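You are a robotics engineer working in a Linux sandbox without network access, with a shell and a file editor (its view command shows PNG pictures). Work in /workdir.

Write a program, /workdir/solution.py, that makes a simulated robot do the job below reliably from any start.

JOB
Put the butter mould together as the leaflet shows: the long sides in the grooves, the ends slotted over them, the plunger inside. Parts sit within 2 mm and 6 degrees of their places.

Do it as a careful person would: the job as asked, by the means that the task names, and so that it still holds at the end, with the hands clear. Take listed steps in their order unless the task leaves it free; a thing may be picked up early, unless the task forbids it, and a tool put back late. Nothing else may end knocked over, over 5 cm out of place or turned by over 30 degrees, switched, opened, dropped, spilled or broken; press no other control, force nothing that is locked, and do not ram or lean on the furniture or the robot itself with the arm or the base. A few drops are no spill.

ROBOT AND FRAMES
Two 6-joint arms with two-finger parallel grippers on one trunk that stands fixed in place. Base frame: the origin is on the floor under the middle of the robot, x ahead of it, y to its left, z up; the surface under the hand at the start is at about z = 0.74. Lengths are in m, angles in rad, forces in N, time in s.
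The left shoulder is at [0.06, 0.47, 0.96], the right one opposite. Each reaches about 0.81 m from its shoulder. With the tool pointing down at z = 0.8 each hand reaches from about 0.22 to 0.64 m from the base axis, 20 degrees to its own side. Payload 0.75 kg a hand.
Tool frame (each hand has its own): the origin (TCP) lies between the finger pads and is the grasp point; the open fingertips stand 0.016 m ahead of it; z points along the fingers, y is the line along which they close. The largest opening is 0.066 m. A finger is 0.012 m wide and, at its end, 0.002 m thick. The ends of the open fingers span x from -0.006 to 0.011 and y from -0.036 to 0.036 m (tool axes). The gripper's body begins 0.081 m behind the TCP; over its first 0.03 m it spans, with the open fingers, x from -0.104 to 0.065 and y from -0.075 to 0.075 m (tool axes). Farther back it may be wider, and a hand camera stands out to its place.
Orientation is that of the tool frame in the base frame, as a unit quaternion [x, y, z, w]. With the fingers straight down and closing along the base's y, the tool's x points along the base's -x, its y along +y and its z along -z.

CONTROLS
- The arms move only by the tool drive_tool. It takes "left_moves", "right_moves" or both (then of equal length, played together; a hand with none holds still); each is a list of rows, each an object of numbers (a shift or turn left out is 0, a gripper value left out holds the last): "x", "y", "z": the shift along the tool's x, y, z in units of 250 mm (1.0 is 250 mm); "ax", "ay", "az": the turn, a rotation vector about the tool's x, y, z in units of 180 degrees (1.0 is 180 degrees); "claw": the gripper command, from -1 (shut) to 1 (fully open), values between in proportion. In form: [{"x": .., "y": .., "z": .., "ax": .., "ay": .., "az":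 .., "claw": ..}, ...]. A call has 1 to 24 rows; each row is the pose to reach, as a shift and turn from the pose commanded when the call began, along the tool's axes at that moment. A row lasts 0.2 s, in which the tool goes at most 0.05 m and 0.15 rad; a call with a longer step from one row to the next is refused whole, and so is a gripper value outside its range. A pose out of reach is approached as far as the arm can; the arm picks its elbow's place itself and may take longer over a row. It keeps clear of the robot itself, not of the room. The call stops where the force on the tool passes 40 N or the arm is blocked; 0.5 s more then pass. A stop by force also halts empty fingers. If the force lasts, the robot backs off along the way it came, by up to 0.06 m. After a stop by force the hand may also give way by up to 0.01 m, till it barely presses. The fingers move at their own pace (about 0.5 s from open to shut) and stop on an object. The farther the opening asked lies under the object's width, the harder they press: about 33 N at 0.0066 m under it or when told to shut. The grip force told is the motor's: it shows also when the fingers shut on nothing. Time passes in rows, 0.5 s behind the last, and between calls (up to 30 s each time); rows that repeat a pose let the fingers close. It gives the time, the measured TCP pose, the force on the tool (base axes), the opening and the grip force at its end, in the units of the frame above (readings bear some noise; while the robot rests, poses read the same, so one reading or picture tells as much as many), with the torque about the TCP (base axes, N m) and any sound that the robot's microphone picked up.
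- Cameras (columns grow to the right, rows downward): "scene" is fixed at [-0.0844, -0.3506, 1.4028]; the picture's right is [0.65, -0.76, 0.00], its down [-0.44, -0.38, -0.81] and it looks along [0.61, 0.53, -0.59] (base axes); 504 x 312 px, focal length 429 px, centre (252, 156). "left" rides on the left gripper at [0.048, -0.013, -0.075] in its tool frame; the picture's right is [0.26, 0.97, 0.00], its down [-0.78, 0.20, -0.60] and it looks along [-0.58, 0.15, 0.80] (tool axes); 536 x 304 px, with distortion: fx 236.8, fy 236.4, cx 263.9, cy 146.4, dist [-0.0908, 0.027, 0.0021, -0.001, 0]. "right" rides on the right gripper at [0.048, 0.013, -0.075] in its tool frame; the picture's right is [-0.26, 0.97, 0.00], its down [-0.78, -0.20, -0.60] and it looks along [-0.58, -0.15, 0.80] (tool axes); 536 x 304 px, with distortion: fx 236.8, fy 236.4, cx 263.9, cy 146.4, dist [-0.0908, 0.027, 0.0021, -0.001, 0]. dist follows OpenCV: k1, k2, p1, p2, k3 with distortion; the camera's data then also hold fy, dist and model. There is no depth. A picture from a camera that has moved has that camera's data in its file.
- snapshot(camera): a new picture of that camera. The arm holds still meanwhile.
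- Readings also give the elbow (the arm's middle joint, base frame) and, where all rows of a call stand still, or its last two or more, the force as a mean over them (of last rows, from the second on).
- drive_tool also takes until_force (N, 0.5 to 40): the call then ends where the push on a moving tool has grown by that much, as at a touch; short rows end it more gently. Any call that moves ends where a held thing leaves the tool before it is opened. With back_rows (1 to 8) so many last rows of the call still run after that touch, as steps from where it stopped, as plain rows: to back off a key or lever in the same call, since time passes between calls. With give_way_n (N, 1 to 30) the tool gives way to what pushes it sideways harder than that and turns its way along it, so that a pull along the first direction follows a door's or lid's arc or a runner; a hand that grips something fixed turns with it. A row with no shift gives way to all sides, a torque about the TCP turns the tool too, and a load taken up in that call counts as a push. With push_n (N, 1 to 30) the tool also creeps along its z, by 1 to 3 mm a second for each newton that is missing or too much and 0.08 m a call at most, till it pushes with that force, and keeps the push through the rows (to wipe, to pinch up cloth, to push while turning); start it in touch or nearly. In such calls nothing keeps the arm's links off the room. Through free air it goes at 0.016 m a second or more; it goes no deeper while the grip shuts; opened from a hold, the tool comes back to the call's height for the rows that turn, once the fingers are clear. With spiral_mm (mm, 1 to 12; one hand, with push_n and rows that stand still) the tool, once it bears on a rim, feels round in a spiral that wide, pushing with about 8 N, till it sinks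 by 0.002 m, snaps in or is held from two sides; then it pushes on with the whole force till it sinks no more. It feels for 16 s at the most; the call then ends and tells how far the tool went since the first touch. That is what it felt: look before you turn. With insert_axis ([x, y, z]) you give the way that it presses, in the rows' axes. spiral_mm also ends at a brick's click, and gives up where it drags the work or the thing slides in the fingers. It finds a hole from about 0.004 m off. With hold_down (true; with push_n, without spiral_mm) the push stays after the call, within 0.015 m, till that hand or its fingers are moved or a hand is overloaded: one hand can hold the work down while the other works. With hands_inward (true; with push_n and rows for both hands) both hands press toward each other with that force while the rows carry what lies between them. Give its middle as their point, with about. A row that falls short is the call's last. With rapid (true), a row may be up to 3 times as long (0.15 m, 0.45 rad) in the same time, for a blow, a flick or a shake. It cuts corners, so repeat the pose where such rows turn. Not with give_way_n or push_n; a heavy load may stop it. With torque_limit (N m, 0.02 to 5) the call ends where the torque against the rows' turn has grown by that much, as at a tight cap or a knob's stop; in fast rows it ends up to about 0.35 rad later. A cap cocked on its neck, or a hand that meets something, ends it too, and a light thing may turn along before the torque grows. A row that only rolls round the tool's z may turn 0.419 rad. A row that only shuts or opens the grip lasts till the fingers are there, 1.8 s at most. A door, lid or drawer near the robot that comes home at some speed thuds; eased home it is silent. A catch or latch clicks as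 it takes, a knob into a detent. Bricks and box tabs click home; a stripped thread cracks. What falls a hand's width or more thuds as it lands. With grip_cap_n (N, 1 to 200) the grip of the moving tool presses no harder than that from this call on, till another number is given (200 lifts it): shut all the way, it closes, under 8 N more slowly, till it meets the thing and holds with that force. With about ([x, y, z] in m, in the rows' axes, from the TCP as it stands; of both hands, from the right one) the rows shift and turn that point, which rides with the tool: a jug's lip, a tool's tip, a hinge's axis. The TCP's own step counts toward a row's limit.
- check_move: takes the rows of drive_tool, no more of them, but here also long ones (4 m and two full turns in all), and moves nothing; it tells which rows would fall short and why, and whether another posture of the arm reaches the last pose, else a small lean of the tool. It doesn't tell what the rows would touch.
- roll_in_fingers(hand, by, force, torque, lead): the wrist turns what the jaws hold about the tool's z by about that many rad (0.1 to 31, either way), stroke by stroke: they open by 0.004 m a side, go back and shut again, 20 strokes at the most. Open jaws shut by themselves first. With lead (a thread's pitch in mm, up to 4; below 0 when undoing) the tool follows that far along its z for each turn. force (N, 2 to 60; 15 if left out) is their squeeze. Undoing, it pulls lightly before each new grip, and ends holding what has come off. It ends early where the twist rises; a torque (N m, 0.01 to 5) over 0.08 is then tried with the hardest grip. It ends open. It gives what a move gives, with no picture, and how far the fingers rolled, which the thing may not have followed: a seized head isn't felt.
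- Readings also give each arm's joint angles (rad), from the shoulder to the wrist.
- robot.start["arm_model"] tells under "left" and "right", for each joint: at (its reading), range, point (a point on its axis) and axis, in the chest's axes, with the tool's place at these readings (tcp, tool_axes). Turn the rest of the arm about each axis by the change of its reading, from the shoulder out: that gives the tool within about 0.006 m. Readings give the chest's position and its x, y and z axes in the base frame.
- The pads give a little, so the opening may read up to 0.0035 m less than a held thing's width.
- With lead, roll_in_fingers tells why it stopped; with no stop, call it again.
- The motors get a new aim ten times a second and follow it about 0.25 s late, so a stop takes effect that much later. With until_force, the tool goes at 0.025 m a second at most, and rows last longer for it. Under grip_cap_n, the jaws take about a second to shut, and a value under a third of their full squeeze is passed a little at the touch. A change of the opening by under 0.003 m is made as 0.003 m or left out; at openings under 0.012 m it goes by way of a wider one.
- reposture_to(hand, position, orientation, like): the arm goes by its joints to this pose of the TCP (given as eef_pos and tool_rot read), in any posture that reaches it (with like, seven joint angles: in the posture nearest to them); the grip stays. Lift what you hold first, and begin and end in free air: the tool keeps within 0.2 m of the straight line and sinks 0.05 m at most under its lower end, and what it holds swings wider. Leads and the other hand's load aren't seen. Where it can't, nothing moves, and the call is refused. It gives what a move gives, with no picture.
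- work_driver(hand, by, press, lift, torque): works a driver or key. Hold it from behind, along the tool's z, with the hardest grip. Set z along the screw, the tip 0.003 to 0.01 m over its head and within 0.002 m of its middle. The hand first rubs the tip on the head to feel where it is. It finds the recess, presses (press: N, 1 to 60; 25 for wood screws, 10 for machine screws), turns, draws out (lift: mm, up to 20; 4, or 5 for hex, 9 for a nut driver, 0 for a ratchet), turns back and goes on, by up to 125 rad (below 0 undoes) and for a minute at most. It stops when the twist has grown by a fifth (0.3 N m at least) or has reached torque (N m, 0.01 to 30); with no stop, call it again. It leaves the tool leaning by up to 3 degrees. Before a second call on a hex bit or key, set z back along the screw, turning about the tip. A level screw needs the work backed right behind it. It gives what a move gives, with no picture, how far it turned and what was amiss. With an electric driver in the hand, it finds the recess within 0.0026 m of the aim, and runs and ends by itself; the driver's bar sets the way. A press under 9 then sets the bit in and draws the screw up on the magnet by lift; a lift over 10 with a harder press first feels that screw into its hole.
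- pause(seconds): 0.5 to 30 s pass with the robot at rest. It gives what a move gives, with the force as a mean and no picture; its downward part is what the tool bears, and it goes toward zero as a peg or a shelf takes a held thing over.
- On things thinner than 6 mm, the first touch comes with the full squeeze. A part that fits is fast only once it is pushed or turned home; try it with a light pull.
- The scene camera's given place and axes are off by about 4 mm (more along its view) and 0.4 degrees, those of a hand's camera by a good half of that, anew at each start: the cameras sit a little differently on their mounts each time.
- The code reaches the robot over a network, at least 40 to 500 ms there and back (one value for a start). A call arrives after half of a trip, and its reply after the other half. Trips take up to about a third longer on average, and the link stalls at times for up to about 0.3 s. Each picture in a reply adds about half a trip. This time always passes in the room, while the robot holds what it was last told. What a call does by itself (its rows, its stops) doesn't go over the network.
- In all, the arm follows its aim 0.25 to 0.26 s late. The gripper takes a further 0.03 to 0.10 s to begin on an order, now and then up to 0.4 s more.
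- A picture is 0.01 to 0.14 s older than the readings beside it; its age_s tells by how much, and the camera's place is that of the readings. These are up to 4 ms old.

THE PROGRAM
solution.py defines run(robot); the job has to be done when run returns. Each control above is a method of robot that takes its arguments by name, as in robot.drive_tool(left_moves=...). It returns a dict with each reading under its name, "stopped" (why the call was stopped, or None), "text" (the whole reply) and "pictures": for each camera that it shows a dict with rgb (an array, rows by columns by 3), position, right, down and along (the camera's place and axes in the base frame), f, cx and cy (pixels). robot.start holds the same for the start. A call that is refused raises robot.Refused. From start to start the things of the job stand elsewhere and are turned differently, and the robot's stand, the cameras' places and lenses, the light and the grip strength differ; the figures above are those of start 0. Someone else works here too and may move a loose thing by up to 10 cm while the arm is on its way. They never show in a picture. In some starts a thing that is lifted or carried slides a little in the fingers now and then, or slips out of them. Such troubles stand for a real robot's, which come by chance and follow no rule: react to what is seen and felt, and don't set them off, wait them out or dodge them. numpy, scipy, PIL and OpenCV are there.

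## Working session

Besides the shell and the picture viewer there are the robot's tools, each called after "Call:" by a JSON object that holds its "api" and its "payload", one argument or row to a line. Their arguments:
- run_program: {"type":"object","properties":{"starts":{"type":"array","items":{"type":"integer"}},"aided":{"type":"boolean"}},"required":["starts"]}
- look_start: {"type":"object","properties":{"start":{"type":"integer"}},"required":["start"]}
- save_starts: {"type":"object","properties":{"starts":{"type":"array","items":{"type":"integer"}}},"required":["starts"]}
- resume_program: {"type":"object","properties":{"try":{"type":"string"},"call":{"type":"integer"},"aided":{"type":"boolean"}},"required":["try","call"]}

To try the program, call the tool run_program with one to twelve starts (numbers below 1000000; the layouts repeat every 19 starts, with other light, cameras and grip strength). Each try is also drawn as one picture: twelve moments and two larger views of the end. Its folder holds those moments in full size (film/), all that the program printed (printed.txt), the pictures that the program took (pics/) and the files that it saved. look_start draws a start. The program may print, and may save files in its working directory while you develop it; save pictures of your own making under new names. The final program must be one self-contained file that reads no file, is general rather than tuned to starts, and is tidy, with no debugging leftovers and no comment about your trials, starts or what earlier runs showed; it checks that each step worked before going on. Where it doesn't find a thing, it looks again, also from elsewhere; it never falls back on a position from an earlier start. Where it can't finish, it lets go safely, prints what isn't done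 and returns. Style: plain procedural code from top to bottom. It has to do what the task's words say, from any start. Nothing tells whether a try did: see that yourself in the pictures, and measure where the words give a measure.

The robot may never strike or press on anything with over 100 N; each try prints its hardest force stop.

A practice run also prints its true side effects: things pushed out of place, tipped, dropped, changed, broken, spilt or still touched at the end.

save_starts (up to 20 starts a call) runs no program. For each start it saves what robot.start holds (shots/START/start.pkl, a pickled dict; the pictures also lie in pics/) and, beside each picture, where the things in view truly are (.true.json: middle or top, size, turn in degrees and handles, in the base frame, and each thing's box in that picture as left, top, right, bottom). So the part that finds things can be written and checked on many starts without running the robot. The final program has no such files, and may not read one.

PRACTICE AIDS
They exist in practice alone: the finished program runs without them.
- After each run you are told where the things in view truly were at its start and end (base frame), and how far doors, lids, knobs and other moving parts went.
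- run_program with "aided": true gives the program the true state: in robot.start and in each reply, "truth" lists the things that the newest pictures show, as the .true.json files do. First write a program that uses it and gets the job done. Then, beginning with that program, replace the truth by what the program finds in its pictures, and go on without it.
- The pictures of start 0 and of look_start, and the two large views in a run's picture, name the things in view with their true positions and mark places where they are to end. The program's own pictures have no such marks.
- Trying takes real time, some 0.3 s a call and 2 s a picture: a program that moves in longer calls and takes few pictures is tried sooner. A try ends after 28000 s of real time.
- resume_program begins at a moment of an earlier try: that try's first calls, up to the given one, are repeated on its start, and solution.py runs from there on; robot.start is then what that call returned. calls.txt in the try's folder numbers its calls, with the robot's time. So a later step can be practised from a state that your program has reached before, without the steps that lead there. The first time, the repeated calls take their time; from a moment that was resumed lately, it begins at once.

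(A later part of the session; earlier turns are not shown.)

```bash
cd /workdir; cat src/p5.py; cat dev/build.sh; cat dev/dbg.py
```

```text
# ---------------------------------------------------------------- putting the mould together

PLACES = {"long": [shift(0, side * GROOVE_Y, BASE_TOP - GROOVE_DEPTH) for side in (1, -1)],
          "end": [shift(side * NOTCH_X, 0, BASE_TOP) @ ACROSS for side in (1, -1)],
          "plunger": [shift(z=BASE_TOP)]}
# How far above its place a part meets what it goes into, below which height it is caught in there, and below
# which height it may be let go.
MOUTHS = {"long": GROOVE_DEPTH, "end": 53 * MM, "plunger": 53 * MM}
CAUGHT = {"long": 3.5 * MM, "end": 22 * MM, "plunger": 45 * MM}
SEATED = {"long": 3.5 * MM, "end": 22 * MM, "plunger": 4 * MM}
# How far a part may be out of line before it is lowered: along it, across it, and turned.
ALLOWED = {"long": np.array([0.6 * MM, 0.35 * MM, 0.25 * DEG]), "end": np.array([0.6 * MM, 0.5 * MM, 0.4 * DEG]),
           "plunger": np.array([0.4 * MM, 0.6 * MM, 0.4 * DEG])}
# Between which heights a part is measured again on its way down: an end just before its notches engage.
LOOK_AGAIN = {"long": (0, 0), "end": (29 * MM, 37 * MM), "plunger": (6 * MM, 13 * MM)}
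APPROACH = [((60 * MM, 70 * MM, travel), (50 * MM, 20 * MM, settle)),
            ((130 * MM, 50 * MM, travel), (40 * MM, 22 * MM, settle))]
# Small changes of aim, along and across the part, for one attempt after the other.
NUDGES = np.array([(0, 0), (0, 1), (0, -1), (1, 0), (-1, 0), (0, 2), (0, -2), (0, 0)])
NUDGE_SIZE = {"long": 0.5 * MM, "end": 1.5 * MM, "plunger": 0.5 * MM}


def base_in_reach(arm, pose, spare=0.0):
    """Whether the arm reaches all the places straight down, with the base at this pose."""
    away = pose[:3, 3] - SHOULDER[arm["hand"]]
    pose = shift(*spare * away[:2] / norm(away[:2])) @ pose
    return all(reaches(arm, facing(arm, pose @ place) @ GRIPS[kind] @ POINT_DOWN, MOUTHS[kind] + 45 * MM)
               for kind in PLACES for place in PLACES[kind])


def bring_base(cell):
    """Finds the base, and draws it nearer if the left hand can't work all over it."""
    left = cell["arms"]["left"]
    locate(cell, "base")
    for _ in range(4):
        look_at(cell, left, "base")
        if base_in_reach(left, pose_of(cell, "base"), 4 * MM):
            return
        for name in things_on(cell, "left"):
            put_down(cell, left, name)
        drag(cell, left, "base", lambda pose: base_in_reach(left, pose, 20 * MM), 0.25, 0)
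    raise RuntimeError("the base is out of reach")


def misplacement(place, pose):
    """The shift and turn of a part from its place; both ways round are alike."""
    pose = inv(place) @ pose
    return to_vector(pose if pose[0, 0] > 0 else pose @ HALF_TURN)


def fitted(cell, kind):
    return [name for name in things_on(cell, "base") if cell["things"][name]["kind"] == kind]


def place_of(cell, name):
    thing = cell["things"][name]
    return min(PLACES[thing["kind"]], key=lambda place: norm(place[:2, 3] - thing["pose"][:2, 3]))


def held_off_place(cell, name, place):
    return misplacement(pose_of(cell, "base") @ place, pose_of(cell, name))


def measure_work(cell, name, over_mould=True):
    """Measures the base and the part in the left hand in one picture. With the mould behind it, the plunger
    shows too poorly for that, and is only watched for a large slide."""
    arm, base, thing = cell["arms"]["left"], pose_of(cell, "base"), cell["things"][name]
    view, before = take_view(cell, arm), thing["pose"]
    found = sight(cell, arm, view, "base")
    check_hold(cell, arm, view, name)
    if name == "plunger" and over_mould:
        slide, thing["pose"] = apart(before, thing["pose"])[0], before
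        if slide > 4 * MM and pose_of(cell, name)[2, 3] > TABLE_Z + BASE_TOP + MOUTHS[name]:
            raise RuntimeError("the plunger has slid in the fingers")
    if not found or apart(pose_of(cell, "base"), base)[0] > 15 * MM:
        raise RuntimeError("the base has moved")


def mouth_of(cell, name, place):
    """The place, moved to suit the parts already on the base, and turned the way the left hand gets at it."""
    def middle(kind):
        return np.mean([cell["things"][part]["pose"][:2, 3] for part in fitted(cell, kind)], axis=0)

    kind, base = cell["things"][name]["kind"], pose_of(cell, "base")
    if kind != "long":
        place = shift(middle("long" if kind == "end" else "end")[0], middle("long")[1]) @ place
    tool = base @ place @ grip_on(cell, cell["arms"]["left"], name)
    return place if tool[:2, 0] @ (SHOULDER["left"] - tool[:3, 3])[:2] > 0 else place @ HALF_TURN


def tool_over(cell, name, mouth, height):
    """Where the left tool has to be for its part to stand so high over the mouth."""
    rise = shift(z=MOUTHS[cell["things"][name]["kind"]] + height)
    return pose_of(cell, "base") @ mouth @ rise @ grip_on(cell, cell["arms"]["left"], name)


def line_up(cell, name, mouth):
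    """Brings the held part to rest just over its mouth, again and again till it is well in line."""
    kind = cell["things"][name]["kind"]

    def in_line(slack):
        off = held_off_place(cell, name, mouth)
        return (abs(off[[0, 1, 5]]) < slack * ALLOWED[kind]).all() and norm(off[3:5]) < slack * DEG

    for count in range(12):
        settle(cell["arms"]["left"], tool_over(cell, name, mouth, 2.5 * MM))
        if count == 0 or in_line(1.4 + 0.17 * count):
            measure_work(cell, name)
            say("HOVER", count, held_off_place(cell, name, mouth) / np.repeat([MM, DEG], 3))
            if in_line(1 + 0.12 * count):
                return


def lower_in(cell, name, mouth):
    """Lowers the held part in short steps, steering it, till it is held up. Gives its height over its place."""
    arm, kind = cell["arms"]["left"], cell["things"][name]["kind"]
    off, steered = held_off_place(cell, name, mouth), np.zeros(2)
    aim = off[2]
    while off[2] - aim < (7 if off[2] < CAUGHT[kind] else 3.5) * MM and aim > -3 * MM and norm(off[:2]) < 5 * MM:
        sink = 4 * MM
        if LOOK_AGAIN[kind][0] < off[2] < LOOK_AGAIN[kind][1]:
            measure_work(cell, name)
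            off, lag = held_off_place(cell, name, mouth), off[2] - aim
            aim, sink = off[2] - lag, 1.3 * MM if abs(off[:2]).max() > 1.2 * MM else sink
            say("LOOK", off / np.repeat([MM, DEG], 3))
        steer = np.clip(steered - 0.5 * off[:2] * (abs(off[:2]) > 0.6 * MM), -2 * MM, 2 * MM) - steered
        step = (pose_of(cell, "base") @ mouth)[:3, :3] @ np.r_[steer, -sink]
        move(arm, shift(*step) @ true_tool(arm, "goal"), step=2.5 * MM)
        off, aim, steered = held_off_place(cell, name, mouth), aim - sink, steered + steer
        say("DOWN %.1f" % (aim / MM), off / np.repeat([MM, DEG], 3), steered / MM)
    loosen(cell, arm, "base", 2 * MM, 0.5 * DEG)
    relax(arm)
    measure_work(cell, name)
    say("END", held_off_place(cell, name, mouth) / np.repeat([MM, DEG], 3))
    return held_off_place(cell, name, mouth)[2]


def fit_in(cell, name, place):
    """Puts the part that the left hand holds into its place."""
    arm, kind, mouth = cell["arms"]["left"], cell["things"][name]["kind"], mouth_of(cell, name, place)
    park(cell["arms"]["right"])
    for attempt, nudge in enumerate(NUDGES * NUDGE_SIZE[kind]):
        if attempt == 0 or name == "plunger":
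            for back, height, go in APPROACH[name == "plunger"]:
                tool = tool_over(cell, name, mouth, height)
                go(arm, shift(*back * tool[:2, 0]) @ tool)
                measure_work(cell, name, back < 0.1)
        if not sits_well(cell, name) or not reaches(arm, tool_over(cell, name, mouth, 25 * MM)):
            put_down(cell, arm, name)
            raise RuntimeError(f"the {name} can't be put in with this grip")
        line_up(cell, name, mouth @ shift(*nudge))
        height = lower_in(cell, name, mouth @ shift(*nudge))
        off = held_off_place(cell, name, place)
        say("SEAT", name, "%.1f" % (height / MM))
        if height < SEATED[kind] and norm(off[:2]) < 4 * MM:
            put_on(cell, name, "base", pose_of(cell, "base") @ place @ shift(*off[:2]))
            let_go(arm, WIDTHS[kind][0] + 20 * MM)
            return
        move(arm, shift(z=MOUTHS[kind] + 20 * MM - height) @ true_tool(arm, "goal"), step=5 * MM)
        measure_work(cell, name)
    raise RuntimeError(f"the {name} didn't go in")


def inspect(cell):
    """Measures the parts against the base from two sides, and notes where on it they are."""
    arm, names = cell["arms"]["left"], things_on(cell, "base")
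    found = {name: [] for name in names}
    for swing in (-45 * DEG, 45 * DEG, 0):
        if swing == 0 and all(found.values()):
            break
        view = view_from_above(cell, arm, pose_of(cell, "base")[:3, 3] + [0, 0, 0.04], 0.21, swing)
        if not sight(cell, arm, view, "base"):
            raise RuntimeError("the base has moved")
        base = inv(true_camera(arm)) @ pose_of(cell, "base")
        parts = [(SHAPES[cell["things"][name]["kind"]], base @ cell["things"][name]["pose"]) for name in names]
        base = fit_edges(view, base_shape([]), base, spread_of(MM, MM, 0.1 * MM, 0.05 * DEG, 0.05 * DEG, DEG), parts,
                         (4, 4, 3, 2.5))["pose"]
        for name in names:
            rises = np.arange(0, SEATED[cell["things"][name]["kind"]] + 4 * MM, 6 * MM) - off_place(cell, name)[2]
            spread = spread_of(1.5 * MM, 1.5 * MM, 0.3 * MM, 0.3 * DEG, 0.2 * DEG, DEG)
            fit = measure_part(cell, arm, view, name, spread, [shift(z=rise) for rise in rises])
            off = misplacement(base @ place_of(cell, name), fit["pose"])
            say("VIEW", name, "%.2f" % fit["even"], off / np.repeat([MM, DEG], 3))
            if fit["even"] > 0.5:
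                found[name].append((off, inv(fit["spread"])))
    for name, fits in found.items():
        if not fits:
            say("NOTE unseen", name)
            forget(cell, name)
            continue
        off = np.linalg.solve(sum(weight for _, weight in fits), sum(weight @ off for off, weight in fits))
        seated = min(off[2] for off, _ in fits) < 3.5 * MM
        cell["things"][name]["pose"] = place_of(cell, name) @ shift(*off[:2], 0 if seated else off[2])
        say("INSPECT", name, off / np.repeat([MM, DEG], 3), fmt(cell["things"][name]["pose"]))


def off_place(cell, name):
    return misplacement(place_of(cell, name), cell["things"][name]["pose"])[:3]


def true_up(cell, name):
    """Pinches an end right at its place and presses it down. This also centres the long sides and the plunger."""
    arm, place, height = cell["arms"]["left"], place_of(cell, name), off_place(cell, name)[2]
    grip = plan_grip(arm, pose_of(cell, "base") @ place, shift(z=END_HEIGHT + height + 4 * MM))
    if grip is None:
        raise RuntimeError(f"the {name} is out of reach")
    say("NOTE true up", name, off_place(cell, name) / MM)
    close_in(cell, arm, "base", place @ grip, THICK + 14 * MM, 0.3 * MM)
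    set_fingers(arm, 0)
    if height:
        move(arm, shift(z=-height - 4 * MM) @ true_tool(arm, "goal"), step=1.5 * MM)
    cell["things"][name]["pose"] = place
    let_go(arm, THICK + 14 * MM)


def empty_places(cell):
    """The places still to be filled, in the leaflet's order."""
    return [(kind, place) for kind in PLACES for place in PLACES[kind]
            if not any(place_of(cell, name) is place for name in fitted(cell, kind))]


def next_part(cell, kind):
    """Of the loose parts of this kind, the one to take first: one in a hand, one that is off its block and can be
    gripped, the nearer one on the block, and last a fallen one that is hemmed in."""
    def rank(name):
        holder = cell["things"][name]["on"]
        if holder in cell["arms"]:
            return -1
        locate(cell, holder or name)
        if holder == kind + " rack":
            return min(norm(pose_of(cell, name)[:3, 3] - point) for point in SHOULDER.values())
        return 0 if best_hand(cell, name)[1] is not None else 2

    return min((name for name, thing in cell["things"].items() if thing["kind"] == kind and thing["on"] != "base"),
               key=rank)


def find_missing(cell):
    """Looks for the parts that have gone missing. One that turns up in an empty place counts as fitted."""
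    for name, thing in cell["things"].items():
        if thing["kind"] in PLACES and thing["pose"] is None:
            locate(cell, name)
            say("NOTE found", name, fmt(thing["pose"]))
            for kind, place in empty_places(cell) if cell["things"]["base"]["pose"] is not None else []:
                off = misplacement(pose_of(cell, "base") @ place, pose_of(cell, name))
                if kind == thing["kind"] and norm(off[:3]) < 6 * MM and norm(off[3:]) < 5 * DEG:
                    put_on(cell, name, "base", pose_of(cell, "base") @ place)


def assemble(cell):
    """Takes one step after the other, each followed by an inspection, till all the parts sit well."""
    find_missing(cell)
    bring_base(cell)
    for _ in range(14):
        if things_on(cell, "base") and not things_on(cell, "left"):
            inspect(cell)
            find_missing(cell)
        parts = things_on(cell, "base")
        high = [name for name in parts if off_place(cell, name)[2] > MM]
        if high and high[0] != "plunger" and fitted(cell, "end"):
            true_up(cell, max(fitted(cell, "end"), key=lambda name: off_place(cell, name)[2]))
        elif high:
            say("NOTE high", high[0])
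            take(cell, high[0])
        elif empty_places(cell):
            kind, place = empty_places(cell)[0]
            name = next_part(cell, kind)
            fetch(cell, name)
            fit_in(cell, name, place)
        elif max(norm(off_place(cell, name)) for name in parts) > (1.2 + 0.15 * cell["pinches"]) * MM:
            cell["pinches"] += 1
            true_up(cell, max(fitted(cell, "end"), key=lambda name: abs(cell["things"][name]["pose"][0, 3])))
        else:
            return
    raise RuntimeError("the parts don't sit well yet")


def recover(cell):
    """Notes what the hands have lost, frees the empty ones, and lifts both clear."""
    reply = cell["robot"].pause(seconds=1)
    for arm in cell["arms"].values():
        take_readings(arm, reply)
        for name in things_on(cell, arm["hand"]):
            if not holds(arm):
                forget(cell, name)
    for arm in sorted(cell["arms"].values(), key=lambda arm: len(things_on(cell, arm["hand"]))):
        if things_on(cell, arm["hand"]):
            relax(arm)
        elif true_tool(arm)[2, 3] < TRAVEL_Z + 30 * MM:
            let_go(arm, min(arm["opening"] + 8 * MM, WIDEST))
        move(arm, raised(true_tool(arm), TRAVEL_Z))
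        renew_aim(arm)


def empty_hands(cell):
    for arm in cell["arms"].values():
        for name in things_on(cell, arm["hand"]):
            put_down(cell, arm, name)
        park(arm)


def persist(cell, step, attempts):
    """Does the step; after any trouble, recovers and tries again. Tells whether it got through."""
    for attempt in range(attempts):
        try:
            if attempt:
                recover(cell)
            step(cell)
            return True
        except (RuntimeError, cell["robot"].Refused) as trouble:
            print("Trouble:", trouble); say("TROUBLE", trouble)
    return False


def first_look(cell):
    survey(cell, ["base", "long rack", "end rack", "plunger"])


def run(robot):
    cell = {"robot": robot, "things": make_things(), "arms": {hand: make_arm(robot, hand) for hand in SHOULDER},
            "pinches": 0}
    persist(cell, first_look, 2)
    done = persist(cell, assemble, 12)
    persist(cell, empty_hands, 3)
    if done:
        print("The mould is together.")
    elif empty_places(cell):
        print("Not done. Still to be put in:", ", ".join(kind for kind, _ in empty_places(cell)))
    else:
        print("Not done: the parts are in, but may be more than 2 mm from their places.")
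#!/bin/sh
# build.sh [final | testfile]
cd /workdir
if [ "$1" = final ]; then cat src/p1.py src/p2.py src/p3.py src/p4.py src/p5.py > solution.py
else cat src/p1.py src/p2.py src/p3.py src/p4.py src/p5.py $1 dev/dbg.py > solution.py; fi
python -c "compile(open('solution.py').read(),'s','exec')" && wc -l solution.py


# ======== development hooks
import pickle, time, traceback, os
np.set_printoptions(linewidth=200, suppress=True, precision=2)
DBG = {"n": 0, "calls": 0, "log": [], "fits": [], "cell": None, "t0": time.process_time()}
def fmt(pose):
    v = to_vector(pose); return "[%.1f %.1f %.1f | %.2f %.2f %.2f]" % (*v[:3] / MM, *v[3:] / DEG)
_out = open("dbg.txt", "w")
def say(*a): print("c%d p%d" % (DBG["calls"], DBG["n"]), *a, flush=True, file=_out)
class Spy:
    def __init__(s, r): s.r = r; s.start = r.start; s.Refused = r.Refused
    def __getattr__(s, k):
        def f(**a):
            DBG["calls"] += 1
            hand = DBG.get("drop"); key = f"{hand}_moves"
            if k == "drive_tool" and key in a and len(a[key]) > 5 and abs(a[key][-1].get("x", 0)) + abs(a[key][-1].get("y", 0)) > 0.3:
                rows = a[key]; n = int(RNG.integers(1, len(rows) - 1)); DBG["drop"] = None; DBG["calls"] += 1
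                s.r.drive_tool(**{key: rows[:n - 1] + [dict(r, claw=1.0) for r in rows[n - 1:n + 2]]})
                o = s.r.drive_tool(**{key: [{"claw": -1.0}] * 3}); o["stopped"] = "INJECTED at row %d of %d" % (n, len(rows))
            else: o = getattr(s.r, k)(**a)
            DBG["reply"] = o
            if k == "snapshot":
                DBG["n"] += 1; DBG["truth"] = o.get("truth")
            elif o.get("stopped"): say("STOP", o["stopped"], o["left_eef_pos"], o["right_eef_pos"])
            return o
        return f
_make_view = make_view
def make_view(picture):
    v = _make_view(picture)
    DBG["log"].append({"n": DBG["n"], "call": DBG["calls"], "picture": picture, "fits": [], "truth": DBG.get("truth")}); DBG["view"] = v
    return v
_hide = hide_fingers
def hide_fingers(view, tool, opening, *a):
    DBG["log"][-1].setdefault("fingers", (tool, opening)); _hide(view, tool, opening, *a)
_fit_edges = fit_edges
def fit_edges(view, shape, guess, spread, others, *a, **k):
    f = _fit_edges(view, shape, guess, spread, others, *a, **k)
    small = lambda s: {k: (v.astype(np.float32) if k != "stuff" else v) for k, v in s.items()}
    DBG["log"][-1]["fits"].append(dict(shape=small(shape), guess=guess, spread=spread, a=a, k=k, fit=f,
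                                       others=[({"boxes": s["boxes"], "stuff": s["stuff"]}, p) for s, p in others]))
    return f
_sight = sight
def sight(cell, arm, view, name):
    before = cell["things"][name]["pose"]; n = len(DBG["log"][-1]["fits"])
    ok = _sight(cell, arm, view, name); F = DBG["log"][-1]["fits"][n:]; f = max((x["fit"] for x in F), key=lambda f: f.get("merit", 0))
    DBG["log"][-1]["fits"][n:] = [x for x in F if x["fit"] is f]
    say("sight", arm["hand"], name, "ok" if ok else "FAILED", "fits", len(F), "m%.2f s%.0f z%.1f" % (f["match"], f["support"], f.get("surprise", 0)),
        "moved", fmt(inv(before) @ cell["things"][name]["pose"]))
    return ok
_measure_part = measure_part
def measure_part(cell, arm, view, name, *a):
    g = inv(true_camera(arm)) @ pose_of(cell, name); n = len(DBG["log"][-1]["fits"]); f = _measure_part(cell, arm, view, name, *a)
    F = DBG["log"][-1]["fits"]; stay = F[n]["fit"]; F[n:] = [x for x in F[n:] if x["fit"]["pose"] is f["pose"]][:1]
    say("part", name, "SLID(%.2f/%.0f)" % (stay["even"], stay["support"]) if f["slid"] else "ok", "e%.2f s%.0f" % (f["even"], f["support"]), "moved", fmt(inv(g) @ f["pose"]), truth_error(cell, name))
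    return f
NAMES = {"long": "long mould side", "end": "short mould end", "plunger": "butter mould plunger", "base": "butter mould base"}
def truth_error(cell, name):
    kind = cell["things"][name]["kind"]; T = DBG.get("truth") or []
    if isinstance(T, dict): T = T.get("things", [])
    c = carry(pose_of(cell, name), np.array([0, 0, {"long": .03, "end": .0263, "plunger": .043, "base": .011}[kind]]))
    T = [t for t in T if t["name"] == NAMES[kind]]
    if not T: return ""
    t = min(T, key=lambda t: norm(t["centre"] - c)); return "true-est %s tilt %s" % (np.round((t["centre"] - c) / MM), t.get("tilt"))
def truth_list(kind):
    T = DBG.get("truth") or []
    if isinstance(T, dict): T = T.get("things", [])
    return ["%s yaw %s tilt %s" % (np.round(np.array(t["centre"]) * 1000), t.get("yaw"), t.get("tilt")) for t in T if t["name"] == NAMES[kind]]
_search_astray = search_astray
def search_astray(cell, view, camera, name):
    t = time.process_time(); ok = _search_astray(cell, view, camera, name); E = DBG["log"][-1]; th = cell["things"][name]
    E["astray"] = dict(name=name, camera=camera, things=copy.deepcopy(cell["things"]), others=bodies_around(cell, name, camera))
    E["fits"] = [x for x in E["fits"] if ok and np.allclose(camera @ x["fit"]["pose"], th["pose"])][:1]
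    say("SEARCH", name, ok and "e%.2f %s" % (E["fits"][0]["fit"]["even"], fmt(th["pose"])), ok and truth_error(cell, name), "" if ok else truth_list(th["kind"]), "%.0fs" % (time.process_time() - t))
    return ok
_make_arm = make_arm
def make_arm(robot, hand):
    DBG[hand] = _make_arm(robot, hand); return DBG[hand]
_run = run
def run(robot):
    global RNG
    RNG = np.random.default_rng([int(abs(v) * 1e4) for v in robot.start["left_eef_pos"]] + [globals().get("SEED", 0)])
    try: (resume_at(*RESUME) if "RESUME" in globals() else _run)(Spy(robot))
    finally:
        for h in ("left", "right"):
            if h in DBG: e = DBG[h]["errors"]; say(h, "offsets", e[OFFSET] / DEG, "mount", e[MOUNT] / np.repeat([MM, DEG], 3))
        print("cpu %.0f s, pictures %d" % (time.process_time() - DBG["t0"], DBG["n"]))
        pickle.dump(DBG["log"], open("log.pkl", "wb"))
# checkpoints: runs/X/state.pkl = list of (calls, label, args, cell)
import copy
DBG["states"] = []
def checkpoint(cell, label, *args):
    c = copy.deepcopy({k: ({h: {a: b for a, b in arm.items() if a != "robot"} for h, arm in v.items()} if k == "arms" else v) for k, v in cell.items() if k != "robot"})
    args = tuple(a["hand"] if isinstance(a, dict) else a for a in args)
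    DBG["states"].append((DBG["calls"], label, args, c)); say("CHECKPOINT", label, *[a for a in args if isinstance(a, str)])
    pickle.dump(DBG["states"], open("state.pkl", "wb"))
def restore(robot, rundir, call):
    _, label, args, cell = [s for s in pickle.load(open("/workdir/runs/%s/state.pkl" % rundir, "rb")) if s[0] == call][0]
    cell["robot"] = robot; DBG["calls"] = call
    for t in cell["things"].values():
        for k, v in dict(astray=False, last_seen=None, tries=0).items(): t.setdefault(k, v)
    for h, arm in cell["arms"].items(): arm["robot"] = robot; DBG[h] = arm; arm.setdefault("home", shift(*SHOULDER[h]) @ shift(0.27, 0, 0.04) @ HALF_TURN @ POINT_DOWN)
    return cell, args
def resume_at(rundir, call, label=None):
    "replaces run: continue from a checkpoint"
    def run(robot):
        cell, args = restore(robot, rundir, call)
        if label == "recover": recover(cell)
        if label == "fit": persist(cell, lambda c: fit_in(c, *args), 1)
        done = persist(cell, globals().get("STEP", assemble), globals().get("RETRIES", 6)); print("done", done)
        persist(cell, empty_hands, 2)
    return run
def _mark(name):
    old = globals()[name]
    def new(cell, *a): checkpoint(cell, name, *a); return old(cell, *a)
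    globals()[name] = new
for _n in ("fetch", "fit_in", "recover", "inspect", "hand_over", "take"):
    if _n in globals(): _mark(_n)
```

```bash
cd /workdir; cat dev/t_insp2.py; echo ------; cat dev/t_insp0.py; echo -----; cat dev/ed.py; echo ----; cat dev/sum.py; echo; cat dev/drops.py; echo ----; cat dev/r.py; echo ---; cat dev/t_long.py; ls dev
```

```text
"scores of present / absent parts with rise hypotheses"
import sys,pickle
from multiprocessing import Pool
exec(''.join(open('/workdir/src/p%d.py'%i).read() for i in (1,2,3)))
np.set_printoptions(linewidth=220,suppress=True,precision=2)
PLACES = {"long": [shift(0, side * GROOVE_Y, BASE_TOP - GROOVE_DEPTH) for side in (1, -1)],
          "end": [shift(side * NOTCH_X, 0, BASE_TOP) @ ACROSS for side in (1, -1)], "plunger": [shift(z=BASE_TOP)]}
def joint(sights,kind,pose):
    spread=spread_of(1.5*MM,1.5*MM,3*MM,np.array([1,2,1])*(.1 if kind=='plunger' else 1)*DEG);sc=[]
    for view,base,others in sights*2:
        shape=knob_outline(view,base@pose) if kind=='plunger' else SHAPES[kind]
        fit=fit_edges(view,shape,base@pose,spread,others,(5,4,3,2.5))
        pose,spread=inv(base)@fit['pose'],fit['spread']+spread_of([.5*MM]*3,[.05*DEG]*3);sc.append(fit['even'])
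    return np.array(sc[2:]),pose
def one(D):
    V=[];nominal={n:min(PLACES[p['kind']],key=lambda q:norm(q[:2,3]-p['pose'][:2,3])) for n,p in D['parts'].items()}
    for w in D['views']:
        v=make_view(w['picture']);hide_fingers(v,*w['fingers']);V.append((v,w['only']['pose']))
    out=[]
    for kind in PLACES:
      for pl in PLACES[kind]:
        here=any(q is pl for q in nominal.values())
        if not here and (len(nominal)<{'long':0,'end':2,'plunger':4}[kind] or D['id'].startswith('028/3 p1')): continue
        S=[(v,b,[(base_shape([]),b)]+[(SHAPES[q['kind']],b@nominal[m]) for m,q in D['parts'].items() if nominal[m] is not pl]) for v,b in V]
        R=[joint(S,kind,pl@shift(z=r*MM)) for r in range(0,{'long':7,'end':28,'plunger':55}[kind],6)]
        out.append((D['id'],kind,here,np.array([r[0].mean() for r in R]),np.array([(inv(pl)@r[1])[2,3]/MM for r in R])))
    return out
data=pickle.load(open('/tmp/insp.pkl','rb'))
data=[D for D in data if not(D['id'].startswith('028/8 ') and int(D['id'].split('p')[1])>145) and not(D['id'].startswith('028/3 ') and int(D['id'].split('p')[1])>145)]
R=sum(Pool(2).map(one,data),[])
for k in PLACES:
    print(k,'present: score at rise 0, lowest',np.sort([x[3][0] for x in R if x[1]==k and x[2]])[:8])
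    print('   best score among fits ending >3 mm from the first',np.sort([max([0]+[s for s,z in zip(x[3],x[4]) if abs(z-x[4][0])>3]) for x in R if x[1]==k and x[2]])[-8:])
    print('   absent: rise 0',np.sort([x[3][0] for x in R if x[1]==k and not x[2]])[-6:],'any',np.sort([x[3].max() for x in R if x[1]==k and not x[2]])[-6:])
------
"collect inspection pictures -> /tmp/insp.pkl"
import sys,pickle,re,glob
exec(''.join(open('/workdir/src/p%d.py'%i).read() for i in (1,2,3)))
N={"long":"long mould side","end":"short mould end","plunger":"butter mould plunger"};H={"long":.03,"end":.0263,"plunger":.043}
data=[]
for d in sorted(sum((glob.glob('/workdir/runs/%s_start*'%p) for p in sys.argv[1:]),[])):
    try: L={e['n']:e for e in pickle.load(open(d+'/log.pkl','rb'))};S=pickle.load(open(d+'/state.pkl','rb'))
    except Exception as x: print(d,x);continue
    lines=open(d+'/dbg.txt').read().split('\n')
    for i,l in enumerate(lines):
        if 'CHECKPOINT inspect' not in l: continue
        c,p=int(l.split()[0][1:]),int(l.split()[1][1:]);cell=[s for s in S if s[0]==c and s[1]=='inspect'][0][3]
        pics=[]
        for m in lines[i+1:]:
            if 'CHECKPOINT' in m or 'INSPECT' in m: break
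            if ' VIEW ' in m and int(m.split()[1][1:]) not in pics: pics.append(int(m.split()[1][1:]))
        old={' '.join(m.split()[3:]).split(' [')[0]:m for m in lines[i+1:i+40] if 'INSPECT' in m and pics and int(m.split()[1][1:])==pics[-1]}
        if len(pics)<2: continue
        views=[]
        for n in pics[:2]:
            e=L[n];views.append(dict(picture=e['picture'],fingers=e['fingers'],comp=e['fits'][0]['fit'],only=e['fits'][1]['fit'],guess=e['fits'][0]['guess'],spread=e['fits'][0]['spread']))
        T=L[pics[1]]['truth'];tb=[t for t in T if t['name']=='butter mould base']
        if not tb: continue
        B=shift(*tb[0]['centre'])@turn('z',tb[0]['yaw']*DEG)@shift(z=-.011)
        if cell['things']['base']['pose'][:3,0]@B[:3,0]<0: B=B@HALF_TURN
        parts={}
        for name in things_on(cell,'base'):
            th=cell['things'][name];k=th['kind'];cc=carry(th['pose'],np.array([0,0,H[k]]))
            tp=[t for t in T if t['name']==N[k]]
            if not tp: continue
            t=min(tp,key=lambda t:norm(carry(inv(B),np.array(t['centre']))-cc))
            parts[name]=dict(kind=k,pose=th['pose'],true=carry(inv(B),np.array(t['centre'])),tilt=t['tilt'],old=old.get(name))
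        data.append(dict(id=d.split('/')[-1].replace('_start','/')+' p%d'%pics[0],views=views,parts=parts))
pickle.dump(data,open('/tmp/insp.pkl','wb'));print(len(data))
for D in data:
    print(D['id'],' '.join('%s %s t%d'%(n[0]+n[-1],np.round((p['true']-[0,0,H[p['kind']]])*1e3,1),p['tilt']) for n,p in D['parts'].items()))
-----
"""tiny edit helpers: F=Ed('src/p5.py'); F.rep(a,b); F.between(a,b,new); F.save()"""
class Ed:
    def __init__(s,f): s.f='/workdir/'+f; s.p=open(s.f).read()
    def rep(s,old,new,all=False):
        assert old in s.p, old
        assert all or s.p.count(old)==1, ('ambiguous',old)
        s.p=s.p.replace(old,new); return s
    def between(s,a,b,new):
        i=s.p.index(a); j=s.p.index(b,i) if b else len(s.p)
        s.p=s.p[:i]+new+s.p[j:]; return s
    def save(s): open(s.f,'w').write(s.p)
----
"sum.py runprefix : one block per try"
import sys,glob,re
for d in sorted(glob.glob('/workdir/runs/%s_start*'%sys.argv[1]),key=lambda d:int(d.split('start')[1])):
    L=open(d+'/dbg.txt').read().splitlines();out=[];last={}
    for l in L:
        w=l.split()
        if w[2]=='SEAT': out.append(w[3][0]+w[-1])
        if w[2] in('TROUBLE','STOP','NOTE'): out.append('<%s %s>'%(w[0],' '.join(w[3:])[:70]))
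        if 'SLID' in l: out.append('s%s'%w[1])
        if w[2]=='INSPECT': m=re.findall(r'\[(.*?)\]',l); v=[float(x) for x in m[0].split()]; last[' '.join(l.split('INSPECT')[1].split('[')[0].split())]=v
    err=[l for l in open(d+'/printed.txt').read().splitlines() if 'Error' in l]
    print(d.split('/')[-1],L[-1].split()[0],' '.join(out),'|',' '.join('%s(%.1f,%.1f)'%(k[0],v[0],v[1]) for k,v in last.items()),err[-1:] or '')


# practice: each kind of part is let fall once on a carry, fetched again and stood aside
def drop_cycle(cell):
    for kind in KINDS:
        if kind in cell.setdefault("practised", []): continue
        find_missing(cell)
        if not cell.get("based"): look_at(cell, cell["arms"]["left"], "base"); cell["based"] = True
        name = cell.setdefault("pick", {}).get(kind) or next_part(cell, kind); cell["pick"][kind] = name
        if name not in cell.setdefault("fell", []):
            while cell["things"][name]["on"] not in cell["arms"]: take(cell, name)
            arm = cell["arms"][cell["things"][name]["on"]]; cell["fell"].append(name); DBG["drop"] = arm["hand"]
            if sits_well(cell, name):
                travel(arm, shift(z=0.14) @ facing(arm, pose_of(cell, "base")) @ shift(0.06) @ POINT_DOWN)
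            else: put_down(cell, arm, name)
            DBG["drop"] = None
        fetch(cell, name); say("NOTE regained", name)
        put_down(cell, cell["arms"]["left"], name); cell["practised"].append(kind)
KINDS = ["long", "end", "plunger"]
assemble = drop_cycle
----

RESUME = ("022_start3", 204, "recover"); RETRIES = 2
def STEP(cell):
    find_missing(cell); fetch(cell, next_part(cell, "end"))
---
"t_long.py kind runprefixes: last hover + END of every attempt"
import sys,glob,re
kind=sys.argv[1]
for pre in sys.argv[2:]:
  for d in sorted(glob.glob('/workdir/runs/%s_start*'%pre)):
    hov=None;downs=[];looks=[]
    for l in open(d+'/dbg.txt'):
        w=l.split(); v=lambda:[float(x) for x in re.findall(r'\[(.*?)\]',l)[0].split()]
        if w[2]=='HOVER': hov=v();cnt=w[3];downs=[];looks=[]
        if w[2]=='DOWN': downs.append(v())
        if w[2]=='LOOK': looks.append(v())
        if w[2]=='END': end=v()
        if w[2]=='SEAT' and w[3]==kind:
            f=lambda a,i:' '.join('%5.1f'%a[k] for k in i)
            print(d.split('/')[-1].replace('_start','/').ljust(7),w[1].ljust(5),'n%-2s'%cnt,'hov',f(hov,(0,1,5)),'| d1',f((looks or downs or [hov])[-1 if looks else 0],(0,1,2)),'| end',f(end,(0,1,2,3,4,5)))
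an1.pkl
an1.py
an2.py
an3.py
build.sh
cal0.py
cal1.py
col.py
dbg.py
drops.py
e1.py
e2.py
e3.py
e4.py
e5.py
e6.py
e7.py
e8.py
e9.py
ed.py
fing.pkl
fing.py
fing2.py
g.pkl
geo.py
knob.py
knob2.py
ov.py
ov0.png
ov1.png
ov2.png
ov3.png
ovm.py
p2x.py
probe_lib.py
r.py
rec.sh
sheet.py
src_019
src_020
src_022
src_028
sum.py
t1.py
t_bias.py
t_bias2.py
t_bias3.py
t_bias4.py
t_bias5.py
t_bundle.py
t_fit.py
t_hold.py
t_insp.py
t_insp0.py
t_insp2.py
t_long.py
t_mount.py
t_ncc.py
t_plan.py
t_q.py
t_scene.py
t_slide.py
t_track.py
t_zoom.py
v0.py
z.py
z1.png
z2.png
```

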